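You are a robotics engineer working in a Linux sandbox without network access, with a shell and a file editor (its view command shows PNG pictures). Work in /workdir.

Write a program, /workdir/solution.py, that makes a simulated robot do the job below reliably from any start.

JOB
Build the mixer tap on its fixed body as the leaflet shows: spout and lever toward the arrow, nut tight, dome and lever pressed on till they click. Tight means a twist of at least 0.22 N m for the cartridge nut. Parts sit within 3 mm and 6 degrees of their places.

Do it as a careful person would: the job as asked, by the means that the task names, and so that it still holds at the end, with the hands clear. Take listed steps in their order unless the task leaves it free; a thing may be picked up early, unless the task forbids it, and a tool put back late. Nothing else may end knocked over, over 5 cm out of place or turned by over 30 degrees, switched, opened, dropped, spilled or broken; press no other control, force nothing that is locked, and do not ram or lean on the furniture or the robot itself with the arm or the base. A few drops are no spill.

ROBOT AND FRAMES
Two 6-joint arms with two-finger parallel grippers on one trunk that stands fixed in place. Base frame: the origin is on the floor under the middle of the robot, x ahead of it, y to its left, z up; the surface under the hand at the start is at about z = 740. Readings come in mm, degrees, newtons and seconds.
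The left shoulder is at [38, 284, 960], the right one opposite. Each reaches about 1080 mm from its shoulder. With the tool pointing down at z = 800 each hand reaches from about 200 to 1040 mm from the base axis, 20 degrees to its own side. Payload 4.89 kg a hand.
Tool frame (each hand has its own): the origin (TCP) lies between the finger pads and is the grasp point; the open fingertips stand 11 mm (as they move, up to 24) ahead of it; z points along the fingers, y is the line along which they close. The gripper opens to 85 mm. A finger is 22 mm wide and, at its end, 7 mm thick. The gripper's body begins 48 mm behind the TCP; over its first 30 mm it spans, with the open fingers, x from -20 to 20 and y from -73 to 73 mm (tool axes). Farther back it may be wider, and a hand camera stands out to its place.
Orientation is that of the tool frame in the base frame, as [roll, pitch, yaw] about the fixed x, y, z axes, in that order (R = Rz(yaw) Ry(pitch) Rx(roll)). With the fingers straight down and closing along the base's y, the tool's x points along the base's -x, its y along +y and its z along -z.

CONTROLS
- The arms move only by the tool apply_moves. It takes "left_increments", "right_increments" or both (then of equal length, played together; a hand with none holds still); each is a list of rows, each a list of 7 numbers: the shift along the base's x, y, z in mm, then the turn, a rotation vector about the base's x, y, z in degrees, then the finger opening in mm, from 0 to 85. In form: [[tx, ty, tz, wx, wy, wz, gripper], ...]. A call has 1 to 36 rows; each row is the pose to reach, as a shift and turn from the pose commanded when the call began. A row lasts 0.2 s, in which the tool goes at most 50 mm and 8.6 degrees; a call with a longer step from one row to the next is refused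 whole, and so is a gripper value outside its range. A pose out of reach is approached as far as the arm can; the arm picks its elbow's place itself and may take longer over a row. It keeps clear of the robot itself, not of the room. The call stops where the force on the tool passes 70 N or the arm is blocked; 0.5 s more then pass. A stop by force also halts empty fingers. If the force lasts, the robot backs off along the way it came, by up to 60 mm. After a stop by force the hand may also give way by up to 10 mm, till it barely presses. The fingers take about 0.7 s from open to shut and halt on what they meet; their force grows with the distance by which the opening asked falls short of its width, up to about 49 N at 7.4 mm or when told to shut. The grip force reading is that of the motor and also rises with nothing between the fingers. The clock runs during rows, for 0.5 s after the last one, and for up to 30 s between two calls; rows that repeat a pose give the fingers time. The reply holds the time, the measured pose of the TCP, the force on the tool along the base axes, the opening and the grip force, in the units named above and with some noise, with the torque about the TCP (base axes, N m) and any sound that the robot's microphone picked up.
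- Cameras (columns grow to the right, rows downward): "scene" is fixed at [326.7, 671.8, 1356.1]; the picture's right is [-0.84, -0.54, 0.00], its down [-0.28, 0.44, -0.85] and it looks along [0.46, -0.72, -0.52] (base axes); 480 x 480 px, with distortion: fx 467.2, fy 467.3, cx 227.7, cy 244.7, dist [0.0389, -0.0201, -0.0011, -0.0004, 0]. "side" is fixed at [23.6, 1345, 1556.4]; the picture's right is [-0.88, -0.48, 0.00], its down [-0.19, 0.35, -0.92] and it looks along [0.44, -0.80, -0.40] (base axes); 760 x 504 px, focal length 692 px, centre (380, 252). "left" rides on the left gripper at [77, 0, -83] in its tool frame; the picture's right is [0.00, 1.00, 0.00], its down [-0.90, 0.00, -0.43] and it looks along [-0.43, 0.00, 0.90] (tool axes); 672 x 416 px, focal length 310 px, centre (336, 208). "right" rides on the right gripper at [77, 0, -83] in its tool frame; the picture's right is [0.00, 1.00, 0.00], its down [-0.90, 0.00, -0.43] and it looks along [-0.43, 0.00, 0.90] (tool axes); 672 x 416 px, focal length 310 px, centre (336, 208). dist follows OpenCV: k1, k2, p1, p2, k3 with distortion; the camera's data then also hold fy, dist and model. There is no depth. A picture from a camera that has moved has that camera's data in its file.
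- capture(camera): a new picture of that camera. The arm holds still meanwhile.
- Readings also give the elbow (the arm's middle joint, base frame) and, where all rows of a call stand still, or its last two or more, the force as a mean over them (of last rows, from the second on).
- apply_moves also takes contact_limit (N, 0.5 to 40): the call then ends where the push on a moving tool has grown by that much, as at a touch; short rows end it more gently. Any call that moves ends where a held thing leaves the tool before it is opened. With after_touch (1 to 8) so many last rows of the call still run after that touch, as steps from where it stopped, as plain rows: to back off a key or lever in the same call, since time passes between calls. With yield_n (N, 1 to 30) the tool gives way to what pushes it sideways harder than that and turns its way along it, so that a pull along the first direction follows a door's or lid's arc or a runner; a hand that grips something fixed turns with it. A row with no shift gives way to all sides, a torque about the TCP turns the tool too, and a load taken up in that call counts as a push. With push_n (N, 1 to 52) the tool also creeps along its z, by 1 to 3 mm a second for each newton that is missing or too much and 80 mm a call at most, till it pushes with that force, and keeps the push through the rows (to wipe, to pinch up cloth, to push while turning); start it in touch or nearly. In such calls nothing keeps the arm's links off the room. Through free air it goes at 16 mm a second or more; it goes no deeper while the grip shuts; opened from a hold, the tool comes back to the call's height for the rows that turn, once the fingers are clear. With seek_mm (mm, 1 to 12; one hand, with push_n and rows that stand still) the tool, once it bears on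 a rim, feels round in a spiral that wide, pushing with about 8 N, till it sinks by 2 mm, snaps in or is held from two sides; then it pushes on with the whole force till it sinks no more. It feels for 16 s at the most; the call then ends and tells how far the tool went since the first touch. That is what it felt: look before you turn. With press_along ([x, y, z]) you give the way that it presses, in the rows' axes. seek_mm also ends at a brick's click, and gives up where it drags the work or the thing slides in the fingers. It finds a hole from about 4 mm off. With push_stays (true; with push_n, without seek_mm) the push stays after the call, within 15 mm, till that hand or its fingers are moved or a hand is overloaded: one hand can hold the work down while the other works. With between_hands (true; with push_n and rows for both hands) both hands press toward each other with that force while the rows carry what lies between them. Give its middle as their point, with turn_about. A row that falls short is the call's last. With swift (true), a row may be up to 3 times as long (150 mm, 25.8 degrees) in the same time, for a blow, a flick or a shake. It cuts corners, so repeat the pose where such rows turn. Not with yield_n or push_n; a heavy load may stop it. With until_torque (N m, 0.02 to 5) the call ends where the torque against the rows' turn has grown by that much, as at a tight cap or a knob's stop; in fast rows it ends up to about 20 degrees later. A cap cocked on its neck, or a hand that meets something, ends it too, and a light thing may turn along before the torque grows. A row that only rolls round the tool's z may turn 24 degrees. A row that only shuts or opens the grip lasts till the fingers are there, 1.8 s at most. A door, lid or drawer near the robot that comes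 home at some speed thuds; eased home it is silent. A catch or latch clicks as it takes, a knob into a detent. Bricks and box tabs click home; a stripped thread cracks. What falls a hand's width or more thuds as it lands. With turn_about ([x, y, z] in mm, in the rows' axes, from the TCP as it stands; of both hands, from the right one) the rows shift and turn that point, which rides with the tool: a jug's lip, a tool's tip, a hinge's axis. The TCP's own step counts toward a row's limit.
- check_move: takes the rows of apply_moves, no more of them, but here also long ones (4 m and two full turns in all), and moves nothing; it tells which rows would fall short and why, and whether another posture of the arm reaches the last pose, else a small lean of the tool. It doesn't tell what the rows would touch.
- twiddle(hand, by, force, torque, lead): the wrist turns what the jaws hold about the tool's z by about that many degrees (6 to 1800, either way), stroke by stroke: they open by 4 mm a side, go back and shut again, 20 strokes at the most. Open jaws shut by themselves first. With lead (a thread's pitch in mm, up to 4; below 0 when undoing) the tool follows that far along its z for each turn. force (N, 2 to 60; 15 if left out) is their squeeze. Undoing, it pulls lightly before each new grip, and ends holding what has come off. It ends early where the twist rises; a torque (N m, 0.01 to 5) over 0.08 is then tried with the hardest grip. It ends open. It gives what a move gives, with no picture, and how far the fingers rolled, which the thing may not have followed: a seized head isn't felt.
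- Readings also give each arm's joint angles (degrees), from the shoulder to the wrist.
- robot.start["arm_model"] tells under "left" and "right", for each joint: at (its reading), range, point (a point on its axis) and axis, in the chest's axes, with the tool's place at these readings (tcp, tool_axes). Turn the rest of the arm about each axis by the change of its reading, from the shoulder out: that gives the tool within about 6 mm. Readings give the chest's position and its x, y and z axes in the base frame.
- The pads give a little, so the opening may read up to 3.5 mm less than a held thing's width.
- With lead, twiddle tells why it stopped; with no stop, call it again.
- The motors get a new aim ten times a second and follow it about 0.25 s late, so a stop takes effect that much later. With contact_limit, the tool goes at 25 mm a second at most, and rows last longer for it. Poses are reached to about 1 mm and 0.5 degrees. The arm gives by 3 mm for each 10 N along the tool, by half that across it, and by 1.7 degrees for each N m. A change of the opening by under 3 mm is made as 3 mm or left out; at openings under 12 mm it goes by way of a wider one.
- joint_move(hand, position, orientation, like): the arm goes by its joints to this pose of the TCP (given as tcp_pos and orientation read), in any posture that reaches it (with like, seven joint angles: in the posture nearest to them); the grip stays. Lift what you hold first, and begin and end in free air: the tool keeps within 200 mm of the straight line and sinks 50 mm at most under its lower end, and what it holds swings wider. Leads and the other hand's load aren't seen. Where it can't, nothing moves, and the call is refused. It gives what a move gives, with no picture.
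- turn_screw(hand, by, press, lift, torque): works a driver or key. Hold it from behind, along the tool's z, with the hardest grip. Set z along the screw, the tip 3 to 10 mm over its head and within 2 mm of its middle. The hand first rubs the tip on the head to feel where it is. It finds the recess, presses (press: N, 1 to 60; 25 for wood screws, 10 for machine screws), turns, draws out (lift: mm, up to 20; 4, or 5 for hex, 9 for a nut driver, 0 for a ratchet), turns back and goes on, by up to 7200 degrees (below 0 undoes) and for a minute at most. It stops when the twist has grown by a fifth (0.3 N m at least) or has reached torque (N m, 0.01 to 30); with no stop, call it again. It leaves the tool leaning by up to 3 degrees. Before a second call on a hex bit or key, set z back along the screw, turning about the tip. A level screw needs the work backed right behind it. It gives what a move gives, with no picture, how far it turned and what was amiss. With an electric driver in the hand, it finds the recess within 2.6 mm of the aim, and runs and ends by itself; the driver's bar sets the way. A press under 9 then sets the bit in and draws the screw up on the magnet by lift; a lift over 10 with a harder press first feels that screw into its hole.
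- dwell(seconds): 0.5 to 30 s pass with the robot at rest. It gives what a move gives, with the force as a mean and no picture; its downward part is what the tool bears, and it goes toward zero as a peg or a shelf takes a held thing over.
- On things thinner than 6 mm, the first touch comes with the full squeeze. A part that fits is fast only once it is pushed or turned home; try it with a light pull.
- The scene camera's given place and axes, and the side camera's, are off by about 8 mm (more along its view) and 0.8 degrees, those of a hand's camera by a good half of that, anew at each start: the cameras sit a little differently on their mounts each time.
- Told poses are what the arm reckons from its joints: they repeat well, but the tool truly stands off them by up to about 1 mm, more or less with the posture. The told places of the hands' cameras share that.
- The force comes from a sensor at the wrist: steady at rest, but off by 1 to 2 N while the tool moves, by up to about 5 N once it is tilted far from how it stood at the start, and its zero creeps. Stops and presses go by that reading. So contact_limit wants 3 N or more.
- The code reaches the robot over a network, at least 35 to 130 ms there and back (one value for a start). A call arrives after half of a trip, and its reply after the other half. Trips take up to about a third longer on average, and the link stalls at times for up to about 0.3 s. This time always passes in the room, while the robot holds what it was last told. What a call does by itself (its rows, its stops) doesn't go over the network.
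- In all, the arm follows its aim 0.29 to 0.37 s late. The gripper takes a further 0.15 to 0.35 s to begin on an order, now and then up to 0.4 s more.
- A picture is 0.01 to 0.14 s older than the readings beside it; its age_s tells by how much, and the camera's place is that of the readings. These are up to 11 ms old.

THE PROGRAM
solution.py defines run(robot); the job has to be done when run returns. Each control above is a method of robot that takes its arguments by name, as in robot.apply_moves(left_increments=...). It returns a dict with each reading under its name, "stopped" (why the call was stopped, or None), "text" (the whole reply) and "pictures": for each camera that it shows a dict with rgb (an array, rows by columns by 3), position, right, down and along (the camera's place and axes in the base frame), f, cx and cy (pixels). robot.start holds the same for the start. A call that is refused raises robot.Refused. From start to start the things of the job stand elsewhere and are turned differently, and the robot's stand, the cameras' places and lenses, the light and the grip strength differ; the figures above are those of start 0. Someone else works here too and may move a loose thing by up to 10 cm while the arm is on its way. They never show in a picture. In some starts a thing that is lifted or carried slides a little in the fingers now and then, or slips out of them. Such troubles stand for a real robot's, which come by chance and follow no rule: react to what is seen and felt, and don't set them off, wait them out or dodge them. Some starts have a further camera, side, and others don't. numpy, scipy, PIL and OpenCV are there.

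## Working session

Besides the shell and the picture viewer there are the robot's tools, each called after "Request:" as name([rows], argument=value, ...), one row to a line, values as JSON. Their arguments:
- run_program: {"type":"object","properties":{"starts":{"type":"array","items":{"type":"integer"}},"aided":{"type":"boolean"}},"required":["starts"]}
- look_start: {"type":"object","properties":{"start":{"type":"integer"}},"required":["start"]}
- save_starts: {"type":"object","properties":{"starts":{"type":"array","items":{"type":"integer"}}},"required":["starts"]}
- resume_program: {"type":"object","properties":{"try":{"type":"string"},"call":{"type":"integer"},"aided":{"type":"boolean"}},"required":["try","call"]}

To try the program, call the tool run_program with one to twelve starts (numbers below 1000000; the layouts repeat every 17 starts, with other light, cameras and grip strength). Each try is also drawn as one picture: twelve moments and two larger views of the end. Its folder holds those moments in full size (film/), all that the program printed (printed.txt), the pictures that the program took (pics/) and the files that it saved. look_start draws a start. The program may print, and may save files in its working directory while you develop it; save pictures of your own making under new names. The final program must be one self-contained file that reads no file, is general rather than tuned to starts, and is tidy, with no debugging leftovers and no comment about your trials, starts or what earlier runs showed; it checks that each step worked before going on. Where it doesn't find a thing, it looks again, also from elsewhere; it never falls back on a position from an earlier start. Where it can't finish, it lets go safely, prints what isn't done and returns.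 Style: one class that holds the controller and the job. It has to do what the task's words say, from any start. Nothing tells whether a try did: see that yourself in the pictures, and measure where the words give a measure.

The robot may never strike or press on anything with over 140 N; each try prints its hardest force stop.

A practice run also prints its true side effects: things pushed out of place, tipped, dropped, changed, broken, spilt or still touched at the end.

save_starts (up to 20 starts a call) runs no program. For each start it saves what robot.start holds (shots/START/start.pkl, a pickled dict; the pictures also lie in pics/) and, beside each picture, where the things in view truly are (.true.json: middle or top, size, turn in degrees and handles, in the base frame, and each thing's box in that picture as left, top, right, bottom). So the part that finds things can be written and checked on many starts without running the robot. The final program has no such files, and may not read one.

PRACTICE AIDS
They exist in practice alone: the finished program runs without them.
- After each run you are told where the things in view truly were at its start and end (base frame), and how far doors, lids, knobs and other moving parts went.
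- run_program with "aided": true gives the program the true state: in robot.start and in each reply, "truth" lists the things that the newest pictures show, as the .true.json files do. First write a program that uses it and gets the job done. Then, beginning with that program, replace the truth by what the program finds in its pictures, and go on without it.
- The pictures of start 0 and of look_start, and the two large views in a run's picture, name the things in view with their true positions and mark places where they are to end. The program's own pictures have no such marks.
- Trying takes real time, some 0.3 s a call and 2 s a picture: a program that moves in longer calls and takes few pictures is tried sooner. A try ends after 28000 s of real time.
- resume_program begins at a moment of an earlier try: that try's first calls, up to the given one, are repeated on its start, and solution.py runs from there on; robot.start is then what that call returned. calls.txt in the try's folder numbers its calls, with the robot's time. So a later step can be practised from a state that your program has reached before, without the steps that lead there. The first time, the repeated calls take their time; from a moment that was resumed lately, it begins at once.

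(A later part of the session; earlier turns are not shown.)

```bash
cd /workdir/dev && cat mk.sh && wc -l p1.py p1b.py p2.py p3.py && cat p1.py
```

```text
cd /workdir/dev; if [ "$1" = final ]; then cat p1.py p1b.py p2.py > ../solution.py; else cat p1.py p1b.py p2.py p3.py > ../solution.py; fi; python -m py_compile ../solution.py && wc -l ../solution.py
  576 p1.py
   86 p1b.py
  466 p2.py
   68 p3.py
 1196 total
"""Builds the mixer tap on its fixed body.

The hand cameras are calibrated on the grain of the table, and things are found by matching shapes to
their pictures. The left hand mounts the parts in the leaflet's order. What it cannot take from
straight above is first carried to a free place by the hand that reaches it best.
Lengths are in mm, angles in degrees, and a pose is a 4 x 4 matrix.
"""
import collections
import functools
import itertools

import cv2
import numpy as np
from numpy.linalg import inv
from scipy.ndimage import distance_transform_edt
from scipy.spatial.transform import Rotation

X, Y, Z = np.eye(3)
DOWN = np.diag([-1., 1., -1.])
PALE, BRASS, BLUE, RED, WOOD = range(5)


# Frames

def turn(vector):
    return Rotation.from_rotvec(np.array(vector, float), degrees=True).as_matrix()


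def rotvec(matrix):
    return Rotation.from_matrix(matrix).as_rotvec(degrees=True)


def size(v):
    return np.linalg.norm(v, axis=-1)


def unit(v):
    return v / (size(v)[..., None] + 1e-12)


def heading(v):
    return np.degrees(np.arctan2(v[1], v[0]))


def wrap(angle):
    return (angle + 180) % 360 - 180


def pose(at=(0, 0, 0), axes=np.eye(3)):
    T = np.eye(4)
    T[:3, :3], T[:3, 3] = axes, at
    return T


def pointing_down(at, yaw=0., lean=0.):
    return pose(at, turn(yaw * Z) @ turn(-lean * Y) @ DOWN)


def place(T, points):
    return np.asarray(points) @ T[:3, :3].T + T[:3, 3]


def local(T, points):
    return (points - T[:3, 3]) @ T[:3, :3]


def nudged(T, step):
    return pose(T[:3, 3] + step[:3], turn(step[3:]) @ T[:3, :3])


def raised(T, height):
    return pose(height * Z) @ T


def step_to(T, goal):
    return np.r_[goal[:3, 3] - T[:3, 3], rotvec(goal[:3, :3] @ T[:3, :3].T)]


def tilt_of(T):
    return np.degrees(np.arccos(np.clip(T[2, 2], -1, 1)))


# Shapes: lists of turned solids and boxes

def lathe(outer, inner=(), T=np.eye(4), colour=PALE, sides=0):
    """A turned solid from its outer and inner profile, each a rising list of (radius, height)."""
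    return dict(T=T, outer=np.array(outer, float), inner=np.reshape(inner, (-1, 2)), colour=colour, sides=sides)


def ring(r, bore, height, bevel, lead):
    return lathe([(r - bevel, 0), (r, bevel), (r, height - bevel), (r - bevel, height)],
                 [(bore + lead, 0), (bore, lead), (bore, height - lead), (bore + lead, height)])


def box(low, high, T=np.eye(4), colour=PALE):
    return dict(T=T @ pose(np.add(low, high) / 2), half=np.abs(np.subtract(high, low)) / 2, colour=colour)


def moved(shape, T):
    return [dict(solid, T=T @ solid['T']) for solid in shape]


def distance(shape, points):
    """Rough distance from points to a shape; negative inside."""
    best = np.full(points.shape[:-1], 1e3)
    for solid in shape:
        x, y, z = np.moveaxis(local(solid['T'], points), -1, 0)
        if 'half' in solid:
            d = functools.reduce(np.maximum, [np.abs(v) - half for v, half in zip((x, y, z), solid['half'])])
        else:
            r, outer, inner = np.hypot(x, y), solid['outer'], solid['inner']
            if solid['sides']:
                half = np.pi / solid['sides']
                r = r * np.cos(np.arctan2(y, x) % (2 * half) - half) / np.cos(half)
            d = np.maximum(np.maximum(outer[0, 1] - z, z - outer[-1, 1]), r - np.interp(z, outer[:, 1], outer[:, 0]))
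            if len(inner):
                d = np.maximum(d, np.interp(z, inner[:, 1], inner[:, 0], left=-99, right=-99) - r)
        best = np.minimum(best, d)
    return best


def circle(r, z, n):
    a = np.arange(n) * 2 * np.pi / n
    return np.stack([r * np.cos(a), r * np.sin(a), np.full(n, float(z))], 1)


def line(a, b, gap):
    a, b = np.array(a, float), np.array(b, float)
    n = max(1, int(size(b - a) / gap))
    return a + (np.arange(n)[:, None] + .5) / n * (b - a), np.tile(unit(b - a), (n, 1))


def outline(shape, gap, eye=1e4 * Z + X):
    """Points and directions along the edges of a shape and along its silhouettes as seen from eye."""
    found = []
    for solid in shape:
        curves = []
        if 'half' in solid:
            for k, u, v in itertools.product(range(3), (-1, 1), (-1, 1)):
                curves.append(line(*[np.roll([end, u, v], k) * solid['half'] for end in (-1, 1)], gap))
        else:
            for r, z in np.vstack([solid['outer'], solid['inner']]):
                points = circle(r, z, solid['sides'] or int(6.3 * r / gap) + 1)
                if solid['sides']:
                    curves += [line(a, b, gap) for a, b in zip(points, np.roll(points, 1, 0))]
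                else:
                    curves.append((points, unit(np.cross(Z, points))))
            e = local(solid['T'], eye)
            for (r0, z0), (r1, z1) in zip(solid['outer'], solid['outer'][1:]):
                cosine = (r0 + (r1 - r0) * (e[2] - z0) / (z1 - z0 + 1e-9)) / (size(e[:2]) + 1e-9)
                if z1 - z0 > gap and abs(cosine) < 1 and not solid['sides']:
                    for a in np.arctan2(e[1], e[0]) + np.array([-1, 1]) * np.arccos(cosine):
                        out = np.cos(a) * X + np.sin(a) * Y
                        curves.append(line(r0 * out + z0 * Z, r1 * out + z1 * Z, gap))
        points, along = map(np.vstack, zip(*curves))
        found.append((place(solid['T'], points), along @ solid['T'][:3, :3].T))
    return tuple(map(np.vstack, zip(*found)))


def skin(shape, gap):
    """Points all over the surface of a shape."""
    found = []
    for solid in shape:
        if 'half' in solid:
            spans = [np.linspace(-half, half, int(2 * half / gap) + 2) for half in solid['half']]
            faces = [np.meshgrid(*[span[[0, -1]] if j == k else span for j, span in enumerate(spans)]) for k in range(3)]
            points = [np.reshape(face, (3, -1)).T for face in faces]
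        else:
            outer, inner = solid['outer'], solid['inner']
            loop = np.vstack([outer, inner[::-1] if len(inner) else outer[[-1, 0]] * (0, 1), outer[:1]])
            profile = np.vstack([outer] + [line(a, b, gap)[0] for a, b in zip(loop, loop[1:])])
            points = [circle(r, z, int(6.3 * r / gap) + 1) for r, z in profile]
        found.append(place(solid['T'], np.vstack(points)))
    return np.vstack(found)


def ray_clear(points, eye, shape, steps=np.cumsum(np.linspace(.4, 4, 56))):
    """Whether the line of sight through each point misses the shape at these steps toward the eye."""
    rays = points[:, None] + unit(eye - points)[:, None] * np.array(steps)[:, None]
    return distance(shape, rays).min(1) > -.08


# The robot

SIDE = {'left': 1, 'right': -1}
CAMERA = pose((77, 0, -83), np.array([[0, 1, 0], [-.9023, 0, -.4311], [-.4311, 0, .9023]]).T)
HAND_BODY = [box((-20, -35, -80), (20, 35, -48)), lathe([(42, -260), (42, -140), (38, -78)]),
             box((-58, -25, -118), (-30, 25, -78)), box((35, -20, -122), (106, 20, -68))]
FINGER = ((11, 0, 7, 0, 37.5), (8, 7, 13, 12, 42), (14, 1, 21, 40, 56), (19, 2, 31, 56, 90))
STRETCH, ROLL = 800., 165.


def tip(opening):
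    """How far the fingertips stand ahead of the TCP."""
    return np.sqrt(57.5 ** 2 - (opening / 2 - 5.7) ** 2) - 33.2


def fingers(opening):
    y, z = opening / 2, tip(opening)
    return [box((-x, side * (y + y0), z - back), (x, side * (y + y1), z - front))
            for x, y0, y1, front, back in FINGER for side in (1, -1)]


@functools.cache
def hand_skin(opening):
    """Points on the fingers and on the rest of the hand, in the tool's frame."""
    return skin(fingers(opening), 3), skin(HAND_BODY, 8)


def posture(hand, T):
    """For a tool pose: the bearing of the arm, whether it gets there, and the middles of wrist and forearm."""
    side, root = SIDE[hand], np.array([60, 420 * SIDE[hand], 960])
    head = T[:3, 3] - 242 * T[:3, 2]
    bearing = heading(head - root) + side * np.degrees(np.arcsin(min(134 / size((head - root)[:2]), 1)))
    across = turn(bearing * Z) @ Y
    ahead = unit(np.cross(T[:3, 2], across))
    wrist = head - 100 * ahead
    joint = wrist + side * 127 * across
    reached = 280 < size(joint - root) < STRETCH and abs(heading(-ahead @ T[:3, :3])) < ROLL
    return bearing, reached, np.array([wrist] + [joint + k * (unit(root - joint) + .2 * Z) for k in (0, 70, 140, 210)])


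def yaw_of(T):
    return heading(-T[:3, 0])


def route(hand, start, goal, gap=40):
    """Tool poses from start to goal, turning the way round that the wrist allows."""
    ends = []
    for T in (start, goal):
        bearing = posture(hand, T)[0]
        lean = rotvec(T[:3, :3] @ DOWN @ turn(-yaw_of(T) * Z))
        ends.append(np.r_[T[:3, 3], lean, bearing + wrap(yaw_of(T) - bearing)])
    step = ends[1] - ends[0]
    count = int(max(size(step[:3]) / gap, (size(step[3:6]) + abs(step[6])) / 7.5)) + 1
    return [pose(v[:3], turn(v[3:6]) @ turn(v[6] * Z) @ DOWN) for v in np.linspace(*ends, count + 1)]


# The job

TABLE, RAILS, BLOCK_TOP, PEG_BOARD = 740., 761., 778., 758.
BODY = [lathe([(21, 0), (21, 79), (20.2, 80)], [(18.2, 45), (18.2, 80)], colour=BRASS)]
BLOCK = [box((-70, -65, -38), (130, 65, 0))]
BRACKETS = [box((-102, -16, -38), (162, 16, -33))]
PEG = [lathe([(20, 18), (20, 69), (19, 70)], colour=WOOD), box((-45, -45, 0), (155, 45, 18), colour=WOOD)]
LEAFLET = [box((0, -215, -60), (300, 215, 0), pose(axes=turn(-63 * Y)))]
REST = [box((-125, -43, -21), (125, 43, -11))] + [
    box((x - 30, y - 3.5, -11), (x + 30, y + 3.5, 0)) for x in (-85, 0, 85) for y in (-14, 14)]

RING, BASE_RING = [ring(26.5, 21.4, 4, .3, .6)], [ring(28.5, 21.4, 8, .6, .8)]
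TUBE = pose((26, 0, 20), turn(67 * Y))
SPOUT = [ring(26.5, 21.5, 50, .7, .9), lathe([(11, 0), (11, 151)], T=TUBE),
         lathe([(13.5, 57), (13.5, 90), (11, 92)], T=pose((172, 0, 0)))]
CARTRIDGE = [lathe([(17, 0), (17.5, .5), (17.5, 38)], colour=BLUE), lathe([(11, 38), (11, 51), (10, 52)]),
             box((-4.5, -4.5, 52), (4.5, 4.5, 70)), box((17, -2.6, 25.5), (20.2, 2.6, 36))]
NUT = [lathe([(24, 0), (24.4, .4), (24.4, 15.6), (24, 16)], [(21, 0), (21, 12.5), (11.8, 12.5), (11.8, 16)],
             colour=BRASS, sides=12)]
DOME = [lathe([(28, 0), (28, 18), (26, 23.5), (13.5, 28)], [(25, 0), (25, 21), (13.5, 21), (13.5, 28)])]
LEVER = [lathe([(21.8, 0), (21.8, 19), (19, 24.5)]), box((0, -8, -7), (92, 8, 0), pose((19, 0, 25), turn(-9 * Y))),
         *[lathe([(2.7, 24.5), (2.7, 24.6)], T=pose(y * Y), colour=colour) for y, colour in ((4, RED), (-4, BLUE))]]
NUT_TORQUE, NUT_LEAD = .35, 1.5

LEANS = (0, 8, -8, 16, -16, 24, -24, 32, -32, 40, -40, 48, -48)
STEEPEST = 53


def grips(width, tips, yaws, leans=LEANS, T=np.eye(4), depth=0, cost=lambda yaw: 0):
    """Ways to take a solid across its axis, as (cost, width, tool pose). Tips are heights of the fingertips
    on the axis, the best first. Leaning, the fingers bear near their lower corner."""
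    found = []
    for (rank, height), yaw, lean in itertools.product(enumerate(tips), yaws, leans):
        along = np.clip(lean / 2, -6, 6) * (depth == 0)
        spot = pointing_down((height + (11 - abs(along)) * abs(np.sin(np.radians(lean)))) * Z, yaw, lean)
        found.append((20 * rank + cost(yaw), width, T @ spot @ pose((-along, 0, depth - tip(width)))))
    return found


def either_way_up(width, tips, yaws, height, **options):
    return (grips(width, tips, yaws, **options)
            + grips(width, tips[:1], yaws, T=pose(height * Z, turn(180 * X)), **options))


def tipped(pitch, roll=0, spin=0):
    return turn(pitch * Y) @ turn(roll * X) @ turn(spin * Z)


# lies: the ways in which a part rests on the table, the upright one first; tumbles: all the ways in which it may
# have fallen; period: the turn after which it looks the same; width: that of the grip with which it is mounted;
# seat: the height of its foot over that of the body; proud: how far above this it first bears;
# aim: its yaw from the arrow, if that matters.
Part = collections.namedtuple('Part', 'shape grips lies tumbles period width seat proud aim', defaults=(0, None))
ALL_ROUND = range(0, 360, 10)
SIDEWISE = [side + yaw for side in (90, 270) for yaw in range(-30, 31, 10)]
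TILTS = [tipped(0, roll) for roll in range(0, 181, 15)]
ROLLS = [tipped(pitch, roll) for pitch in range(-32, 33, 8) for roll in range(0, 360, 30)]
ON_EDGE = [tipped(0, 90, spin) for spin in range(15, 360, 30)]
SLIP_RING = Part(RING, grips(53, (-3, .3), ALL_ROUND), [tipped(0)], TILTS[:6], 0, 53, 8)
PARTS = {
    'base ring': SLIP_RING._replace(shape=BASE_RING, grips=grips(57, (-3, .8), ALL_ROUND), width=57, seat=0),
    'lower slip ring': SLIP_RING,
    'spout': Part(SPOUT, grips(53, (37.5,), SIDEWISE, cost=lambda yaw: abs(wrap(2 * yaw - 180)) / 4)
                  + grips(22, (45, 25, 70), range(0, 360, 15), (90, -90, 67, -67), TUBE, depth=5),
                  [tipped(18.4), tipped(4, 90), tipped(4, -90)], [R @ tipped(20) for R in ROLLS], 360, 53, 12, 0, 0),
    'upper slip ring': SLIP_RING._replace(seat=62),
    'cartridge': Part(CARTRIDGE, grips(9, (53.5,), range(0, 360, 90), (0,)) + grips(36, (14, 22), ALL_ROUND),
                      [tipped(0)], TILTS[:10], 360, 9, 44, 19, 90),
    'nut': Part(NUT, either_way_up(49, (2.5, 6), range(15, 360, 30), 16), [tipped(0)] + ON_EDGE, TILTS, 30, 49, 70, 6),
    'dome': Part(DOME, either_way_up(56, (3,), range(15, 360, 15), 18), [tipped(0)] + ON_EDGE, TILTS, 0, 56, 67, 1),
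    'lever': Part(LEVER, either_way_up(43.6, (3,), ALL_ROUND, 19, cost=lambda yaw: abs(wrap(2 * yaw)) / 8),
                  [tipped(0), tipped(7, 90), tipped(7, -90)], ROLLS, 360, 43.6, 96.5, 1, 0),
}

# Where the hands wait, and from where they look over the table: (x, y, z, yaw, lean).
PARKED = {'left': (480, 480, 1030), 'right': (480, -450, 1030)}
SURVEY = {
    'right': [(560, -160, 1000, 0, 0), (700, -20, 1000, -90, 0), (790, -160, 980, 0, 10), (720, -300, 1000, 90, 0),
              (640, -200, 920, 20, -20), (600, -200, 920, -20, 20)],
    'left': [(560, 460, 1000, 0, 0), (560, 140, 1000, 0, 0), (720, 120, 1000, 90, 0), (790, 140, 980, 0, 10),
             (810, 460, 980, 0, 10), (700, 680, 1000, -20, 0), (720, 560, 1000, -90, 0), (680, 300, 930, -20, -20),
             (620, 300, 930, 20, 20), (740, 300, 950, 140, 0), (740, 300, 950, -140, 0)],
}


# Pictures. A view holds a picture, its camera's pose T and a mask of what the fingers leave free.

def project(view, points):
    q = local(view['T'], points)
    return view['f'] * q[..., :2] / np.maximum(q[..., 2:], 1.) + view['centre']


def on_plane(view, uv, z):
    rays = np.concatenate([(uv - view['centre']) / view['f'], np.ones_like(uv[..., :1])], -1) @ view['T'][:3, :3].T
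    return view['T'][:3, 3] + rays * (z - view['T'][2, 3]) / rays[..., 2:]


def sample(image, uv, how=cv2.INTER_LINEAR):
    uv = uv.astype(np.float32)
    return cv2.remap(image, uv[..., 0], uv[..., 1], how)


def ramp(v, a, b):
    return np.clip((v - a) / (b - a), 0, 1)


def hues(rgb):
    r, g, b = np.moveaxis(np.log(cv2.GaussianBlur(rgb.astype(np.float32), (0, 0), .7) + 4), -1, 0)
    return np.stack([r - b, g - (r + b) / 2], -1)


def colour_maps(hue):
    """How pale, brass, blue and red each pixel is, from its hue against that of the table."""
    warm, green = hue[..., 0], hue[..., 1]
    return np.stack([ramp(warm, -.14, -.27) * ramp(warm, -.85, -.65), ramp(warm, .2, .45) * ramp(green, .08, .16),
                     ramp(warm, -.6, -.85), ramp(green, -.2, -.35)], -1).astype(np.float32)


def free_pixels(view, margin):
    free = np.full(view['image'].shape[:2], 255, np.uint8)
    for solid in view['fingers']:
        corners = project(view, place(solid['T'], np.array(list(itertools.product((-1, 1), repeat=3))) * solid['half']))
        cv2.fillConvexPoly(free, cv2.convexHull(np.clip(corners, -4e3, 4e3).astype(np.int32)), 0)
    return cv2.erode(free, np.ones((2 * margin + 1,) * 2), borderValue=0)


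def visible(view, points, shape):
    """Which points the view shows, with the fingers and this shape in the way."""
    uv = project(view, points)
    seen = (uv > 4).all(1) & (uv < np.array(view['free'].shape[::-1]) - 5).all(1)
    seen &= (sample(view['free'], uv[None])[0] > 250) | (local(view['tool'], points)[:, 2] < 30)
    seen[seen] = ray_clear(points[seen], view['T'][:3, 3], shape + view['fingers'])
    return seen


def nearest_edges(image, uv, normal, reach):
    """The offset in pixels along each normal to the most marked edge nearby, and its strength up to 1."""
    s = np.arange(-reach - 1.5, reach + 1.51, .5)
    spots, along = uv[:, None] + normal[:, None] * s[:, None], normal[:, None, ::-1] * (-1, 1)
    profile = sum(sample(image, spots + k * along, cv2.INTER_CUBIC) for k in (-1.2, 0, 1.2)) / 3
    slope = size(profile[:, 4:] + profile[:, 3:-1] - profile[:, 1:-3] - profile[:, :-4]) / 3
    s, a, b, c = s[3:-3], slope[:, :-2], slope[:, 1:-1], slope[:, 2:]
    merit = ((b >= a) & (b > c)) * np.sqrt(b) * np.exp(-(s / reach) ** 2)
    best = np.arange(len(uv)), merit.argmax(1)
    offset = s[best[1]] + .25 * (a - c)[best] / np.minimum((a - 2 * b + c)[best], -1e-6)
    return offset * (merit[best] > 0), np.minimum(b[best] / .06, 1) * (merit[best] > 0)


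def edge_rows(view, shape, T, reach, others):
    """For each visible edge point: how a step of the pose moves it, its offset, strength and weight."""
    eye, shape = view['T'][:3, 3], moved(shape, T)
    points, along = outline(shape, np.clip(size(eye - T[:3, 3]) / 70, 2, 4), eye)
    seen = visible(view, points, shape + others)
    if not seen.any():
        return np.zeros((0, 9))
    points, along = points[seen], along[seen]
    uv = project(view, points)
    normal = unit(project(view, points + .1 * along) - uv)[:, ::-1] * (1, -1)
    pull = np.stack([((project(view, points + .1 * e) - uv) * normal).sum(1) / .1 for e in np.eye(3)], 1)
    weight = np.where(ray_clear(points, eye, shape, (-.4, -1)), 1, .35)
    return np.column_stack([pull, np.radians(np.cross(points - T[:3, 3], pull)),
                            *nearest_edges(view['image'], uv, normal, reach), weight])


def fit(views, shape, T, slack, reaches=(6, 4, 2.5, 1.5, 1.5), others=()):
    """Moves a shape till its edges lie on those in the views. Gives the pose and the share that agree."""
    start, stiff = T, 1 / np.array(slack, float)
    for reach in reaches:
        rows = np.vstack([np.zeros((0, 9))] + [edge_rows(view, shape, T, reach, list(others)) for view in views])
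        if len(rows) < 20:
            return start, 0.
        J, (offset, strength, weight) = rows[:, :6], rows[:, 6:].T
        step = np.zeros(6)
        for scale in np.maximum(reach / np.arange(1, 5), .4):
            w = weight * strength / (1 + ((offset - J @ step) / scale) ** 2)
            step = np.linalg.lstsq(np.vstack([J * w[:, None], np.diag(stiff)]),
                                   np.r_[offset * w, stiff * step_to(T, start)], rcond=None)[0]
        T = nudged(T, step)
    return T, np.average(strength * np.exp(-((offset - J @ step) / .9) ** 2), weights=weight)


def best_views(views, shape, T, count=5):
    points = outline(moved(shape, T), 10)[0]
    worth = [visible(view, points, []).mean() ** 3 / size(view['T'][:3, 3] - T[:3, 3]) for view in views]
    return [views[k] for k in np.argsort(worth)[::-1][:count] if worth[k] > 0]


# Searching. The views are laid over each other on level slices, on which patterns are then moved about.

CELL, LEVEL = 2., 4.
CORNER, GRID = np.array([340., -500.]), (400, 680)
CELLS = np.array([(i, j) for i in range(30, 365) for j in range(40 + i % 2, 650, 2)])


def cell_of(points):
    return tuple(np.clip(np.round((points[..., k] - CORNER[k]) / CELL).astype(int), 0, GRID[k] - 1) for k in (0, 1))


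def height_map(shape):
    heights = np.full(GRID, TABLE, np.float32)
    if shape:
        points = skin(shape, 1.3)
        np.maximum.at(heights, cell_of(points), points[:, 2].astype(np.float32))
    return heights


def widened(heights, margin):
    return cv2.dilate(heights, cv2.getStructuringElement(cv2.MORPH_ELLIPSE, (2 * round(margin / CELL) + 1,) * 2))


def level_slice(views, z):
    """Per cell at height z: the four colours, and the doubled direction of an edge as cosine and sine."""
    total, seen = np.zeros((*GRID, 6), np.float32), np.full(GRID, .2, np.float32)
    i, j = (v.astype(np.float32) for v in np.ogrid[:GRID[0], :GRID[1]])
    for view in views:
        R, eye = view['T'][:3, :3], view['T'][:3, 3]
        K = np.array([[view['f'], 0, view['centre'][0]], [0, view['f'], view['centre'][1]], [0, 0, 1]])
        H = (K @ R.T @ np.c_[CELL * Y, CELL * X, np.r_[CORNER, z] - eye]).astype(np.float32)
        flat = functools.partial(cv2.warpPerspective, M=H, dsize=GRID[::-1], flags=cv2.WARP_INVERSE_MAP | 1)
        depth = H[2, 0] * j + H[2, 1] * i + H[2, 2]
        weight = (flat(view['free']) > 254) * (depth > 0) * (300 / np.maximum(depth, 300)) ** 3
        weight = cv2.erode(weight, np.ones((3, 3)))
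        image = flat(cv2.GaussianBlur(view['image'], (0, 0), .3 * CELL * view['f'] / max(eye[2] - z, 60)))
        gx, gy = cv2.Sobel(image, -1, 0, 1, scale=.25), cv2.Sobel(image, -1, 1, 0, scale=.25)
        xx, yy, xy = (cv2.transform(v, np.ones((1, 3))) for v in (gx * gx, gy * gy, gx * gy))
        power = xx + yy + .05 ** 2
        total += cv2.merge([flat(view['colours']), (xx - yy) / power, 2 * xy / power]) * weight[..., None]
        seen += weight
    return cv2.GaussianBlur(total / seen[..., None], (0, 0), .6)


def thinned(rows, n):
    return rows[np.random.default_rng(0).permutation(len(rows))[:n]]


def pattern(shape):
    """A shape as seen from above: colour marks (x, y, z, colour, weight) and edges (x, y, z, direction)."""
    points, along = outline(shape, 3)
    spans = [np.arange(a - pad, b + pad, 2.) for a, b, pad in zip(points.min(0), points.max(0), (12, 12, 1))]
    cells = np.stack(np.meshgrid(*spans, indexing='ij'), -1)
    top, colour = np.full(cells.shape[:2], -np.inf), np.full(cells.shape[:2], WOOD)
    for solid in shape:
        z = np.where(distance([solid], cells) < .1, cells[..., 2], -np.inf).max(2)
        colour[z > top], top = solid['colour'], np.maximum(top, z)
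    away, nearest = distance_transform_edt(np.isinf(top), return_indices=True)
    spots = np.dstack([cells[:, :, 0, :2], top[tuple(nearest)], colour[tuple(nearest)]])
    marks = [np.zeros((0, 5))]
    for zone, weight in ((away == 0, 1), ((away > 1.9) & (away < 5), -.7)):
        rows = thinned(spots[zone & (spots[..., 3] != WOOD)], 56)
        marks.append(np.c_[rows, np.full(len(rows), weight / max(len(rows), 1))])
    upper = (distance(shape, points + 3 * Z) > 1) & ray_clear(points, 1e4 * Z, shape) & (np.abs(along[:, 2]) < .7)
    return np.vstack(marks), thinned(np.c_[points, np.arctan2(along[:, 1], along[:, 0])][upper], 72)


def scan(slices, marks, edges, yaws, cells):
    """The best score of a pattern at each cell, and the yaw that gives it."""
    yaws, points = np.array(yaws, float), np.vstack([marks[:, :3], edges[:, :3], edges[:, :3]])
    channel = np.r_[marks[:, 3], np.full(len(edges), 4), np.full(len(edges), 5)].astype(int)
    a = 2 * (edges[:, 3:] + np.radians(yaws))
    weights = np.vstack([np.tile(marks[:, 4:], len(yaws)), -np.cos(a) / len(a), -np.sin(a) / len(a)]).astype(np.float32)
    offsets = np.round(turn(np.outer(yaws, Z)) @ points.T / CELL).astype(int).T.swapaxes(1, 2) @ (GRID[1] * 6, 6, 0)
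    index, score = cells @ (GRID[1] * 6, 6), np.zeros((len(yaws), len(cells)), np.float32)
    for z, offset, weight in zip(np.round(points[:, 2] / LEVEL) * LEVEL, offsets + channel[:, None], weights):
        score += weight[:, None] * slices(z).take(offset[:, None] + index, mode='clip')
    return score.max(0), yaws[score.argmax(0)]


def search(slices, shape, yaws, cells, count):
    """The likeliest places of a shape, as (score, shift and turn about the vertical)."""
    if len(yaws) > 8:
        rough = scan(slices, *pattern(shape[:1]), range(0, 360, 60 if tilt_of(shape[0]['T']) < 25 else 20), cells)[0]
        cells = cells[np.argsort(-rough)[:min(len(cells) // 20 + 20, 1500)]]
    score, yaw = scan(slices, *pattern(shape), yaws, cells)
    found = []
    for _ in range(count):
        k = score.argmax()
        found.append((score[k], pose((*CORNER + cells[k] * CELL, 0), turn(yaw[k] * Z))))
        score[size(cells - cells[k]) < 20 / CELL] = -9
    return found


# Calibration. Seen from several poses, the grain of the table has to fall on itself.

def grain_matches(views, middle, reach, patch=20):
    """Patches of the table that two views share: (view a, view b, pixel in a, pixel in b, weights)."""
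    xs = np.arange(-230., 230.)
    ground = np.stack(np.broadcast_arrays(middle[0] + xs[:, None], middle[1] + xs, TABLE), -1)
    flats, usable, found, edge = [], [], [], patch + reach
    for view in views:
        uv = project(view, ground)
        flat = np.log(sample(view['image'].mean(2), uv) + .05)
        flats.append(cv2.GaussianBlur(flat, (0, 0), 1) - cv2.GaussianBlur(flat, (0, 0), 4))
        usable.append(cv2.erode(sample(view['free'], uv), np.ones((2 * patch + 9,) * 2), borderValue=0) > 254)
    spots = list(itertools.product(range(edge, len(xs) - edge, 20), repeat=2))
    for (a, b), (i, j) in itertools.product(itertools.combinations(range(len(views)), 2), spots):
        if not (usable[a][i, j] and usable[b][i, j]):
            continue
        s = cv2.matchTemplate(flats[b][i - edge:i + edge + 1, j - edge:j + edge + 1],
                              flats[a][i - patch:i + patch + 1, j - patch:j + patch + 1], cv2.TM_CCOEFF_NORMED)
        _, peak, _, (v, u) = cv2.minMaxLoc(s)
        if peak < .6 or not (0 < u < 2 * reach and 0 < v < 2 * reach):
            continue
        w = s[u - 1:u + 2, v - 1:v + 2]
        mixed = (w[2, 2] + w[0, 0] - w[0, 2] - w[2, 0]) / 4
        bend = -np.array([[w[2, 1] + w[0, 1] - 2 * peak, mixed], [mixed, w[1, 2] + w[1, 0] - 2 * peak]])
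        if np.linalg.eigvalsh(bend)[0] > .004:
            shift = np.array([u, v]) - reach + np.linalg.solve(bend, [w[2, 1] - w[0, 1], w[1, 2] - w[1, 0]]) / 2
            found.append((a, b, project(views[a], ground[i, j]), project(views[b], ground[i, j] + (*shift, 0)),
                          np.linalg.cholesky(bend / np.trace(bend)).T))
    return found


def calibrate(views, mount):
    """The camera's pose on the hand, and the median mismatch in mm that is left."""
    def mounted(M):
        return [dict(view, T=view['tool'] @ M) for view in views]

    def mismatch(M):
        gaps = np.zeros((len(a), 3))
        for k, view in enumerate(mounted(M)):
            gaps[a == k] += on_plane(view, uv_a[a == k], TABLE)
            gaps[b == k] -= on_plane(view, uv_b[b == k], TABLE)
        return np.einsum('nij,nj->ni', weights, gaps[:, :2])

    middle = np.mean([on_plane(view, view['centre'] - (0, 60), TABLE) for view in views], 0)
    stiff = np.repeat([.05, .5], 3)
    for reach, scale in ((16, 1.), (4, .3)):
        matches = grain_matches(mounted(mount), middle, reach)
        if len(matches) < 40:
            return mount, np.inf
        a, b, uv_a, uv_b, weights = map(np.array, zip(*matches))
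        for spread in scale * np.array([8, 4, 2, 1, 1, 1, 1]):
            gaps = mismatch(mount)
            w = np.repeat((1 + (size(gaps) / spread) ** 2) ** -.75, 2)
            J = np.stack([(mismatch(nudged(mount, e * 1e-3)) - gaps).ravel() / 1e-3 for e in np.eye(6)], 1)
            mount = nudged(mount, np.linalg.lstsq(np.vstack([J * w[:, None], np.diag(stiff)]),
                                                  np.r_[-gaps.ravel() * w, stiff * step_to(mount, CAMERA)], rcond=None)[0])
    return mount, np.median(size(mismatch(mount)))
```

```bash
cd /workdir/dev && cat p1b.py
```

```text
# Finding the things

SPOUT_LIES = ((748, 18), (745, 10), (741, 2), (759, 2), (760, 22))
FLAT, FREE = (3, 3, .05, .05, .05, 5), (4, 4, 4, 5, 5, 5)


def candidates(views, slices, shape, lies, yaws, slack=FLAT, count=4):
    """Poses of a shape as (merit, pose), best first. A lie is a height and tilt with the cells to try it at."""
    seeds = [(score, T @ lie) for lie, cells in lies if len(cells)
             for score, T in search(slices, moved(shape, lie), yaws, cells, count)]
    found = []
    for score, T in sorted(seeds, key=lambda seed: -seed[0])[:count]:
        T, quality = fit(best_views(views, shape, T), shape, T, slack, (7, 5, 4, 3, 2, 1.5, 1.5))
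        found.append((score * quality, T))
    return sorted(found, key=lambda entry: -entry[0])


def find_body(views, slices):
    """The pose of the body's foot, with x toward the red arrow."""
    merit, T = candidates(views, slices, BODY, [(pose(BLOCK_TOP * Z), CELLS)], [0])[0]
    red = sum(slices(BLOCK_TOP)[..., RED][cell_of(T[:3, 3] + circle(r, 0, 360))] for r in (106, 110, 114))
    red = np.convolve(np.r_[red[-4:], red, red[:4]], np.ones(9) / 27, 'valid')
    if merit < .1 or red.max() < .04:
        raise RuntimeError('the body and its arrow were not found')
    T = pose(T[:3, 3], turn(red.argmax() * Z))
    return fit(best_views(views, BLOCK, T), BLOCK, T, (.01, .01, .01, .01, .01, 5))[0]


def find_leaflet(views, slices):
    """The pose of the middle of the leaflet's lower edge: a pale slope with bare table before and beside it."""
    across = np.arange(-200, 201, 16)
    marks = [(x, y, TABLE + x * 1.96, PALE, 1) for x in (4, 10, 16) for y in across]
    marks += [(-x, y, TABLE, PALE, -1) for x in (6, 14) for y in across]
    marks += [(x, y, TABLE + x * 1.96, PALE, -2) for x in (4, 10, 16) for y in (-236, -224, 224, 236)]
    score, yaw = scan(slices, np.array(marks, float), np.zeros((0, 4)), range(-24, 25, 2), CELLS)
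    return pose((*CORNER + CELLS[score.argmax()] * CELL, TABLE), turn(yaw[score.argmax()] * Z))


def resting(shape, axes, ground=TABLE):
    """The pose of a shape that rests on the ground with these axes, its first solid over the origin."""
    middle = axes @ skin(shape[:1], 6).mean(0)
    return pose((-middle[0], -middle[1], ground - (skin(shape, 6) @ axes[2]).min()), axes)


def find_upright(views, slices, part, fixtures):
    """Poses of a part that stands as it is laid out."""
    ground = height_map(fixtures)[tuple(CELLS.T)]
    lies = [(pose(z * Z), CELLS[np.abs(ground - z) < 1]) for z in (TABLE, PEG_BOARD, BLOCK_TOP)]
    if part.shape is RING or part.shape is BASE_RING:
        lies.append((pose(RAILS * Z), CELLS[ground <= RAILS + 1]))
    if part.shape is SPOUT:
        lies = [(pose(z * Z, tipped(pitch)), CELLS) for z, pitch in SPOUT_LIES]
    return candidates(views, slices, part.shape, lies, range(0, part.period or 1, 4),
                      FREE if part.shape is SPOUT else FLAT, 6)


def find_fallen(views, slices, part, fixtures, others):
    """Poses of a part that may lie anyhow, wherever its colour shows and no other part is."""
    colour = np.max([slices(z)[..., part.shape[0]['colour']] for z in TABLE + np.array([4, 20, 36, 52])], 0)
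    spots = (cv2.GaussianBlur(colour, (0, 0), 8) - cv2.GaussianBlur(colour, (0, 0), 24))[tuple(CELLS.T)]
    ground, taken = height_map(fixtures)[tuple(CELLS.T)], widened(height_map(others), 10)[tuple(CELLS.T)] > TABLE
    spots[taken | (ground > BLOCK_TOP + 1)] = -1
    likely = (spots > np.sort(spots)[-6000]) | (np.abs(ground - BLOCK_TOP) < 1) & ~taken
    grounds = [(TABLE, likely)] + [(z, likely & (np.abs(ground - z) < 6)) for z in (PEG_BOARD, BLOCK_TOP)]
    lies = [(resting(part.shape, axes, z), CELLS[there]) for axes in part.tumbles for z, there in grounds]
    return candidates(views, slices, part.shape, lies, range(0, 360, 4 if len(part.shape) > 1 else 15), FREE, 16)


def lug_evidence(view, T):
    """In a view that faces it: how much less blue the place of the cartridge's lug is than the wall beside it."""
    spots = np.array([(x, y, z) for x, z in ((20.2, 28), (20.2, 31), (20.2, 34), (19, 36)) for y in (-1.2, 0, 1.2)])
    lug, *beside = [sample(view['hues'], project(view, place(T, spots @ turn(yaw * Z))[None]))[0, :, 0].mean()
                    for yaw in (0, -24, 24)]
    return lug - max(beside)


def best_fit(views, shape, T, steps, slack, others):
    """The best of the fits that begin at a pose and these steps away from it."""
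    fits = [fit(views, shape, nudged(T, np.array(step, float)), slack, others=others) for step in steps]
    return max(fits, key=lambda entry: entry[1])


def gap_under(points, heights):
    return (points[:, 2] - heights[cell_of(points)]).min()
```

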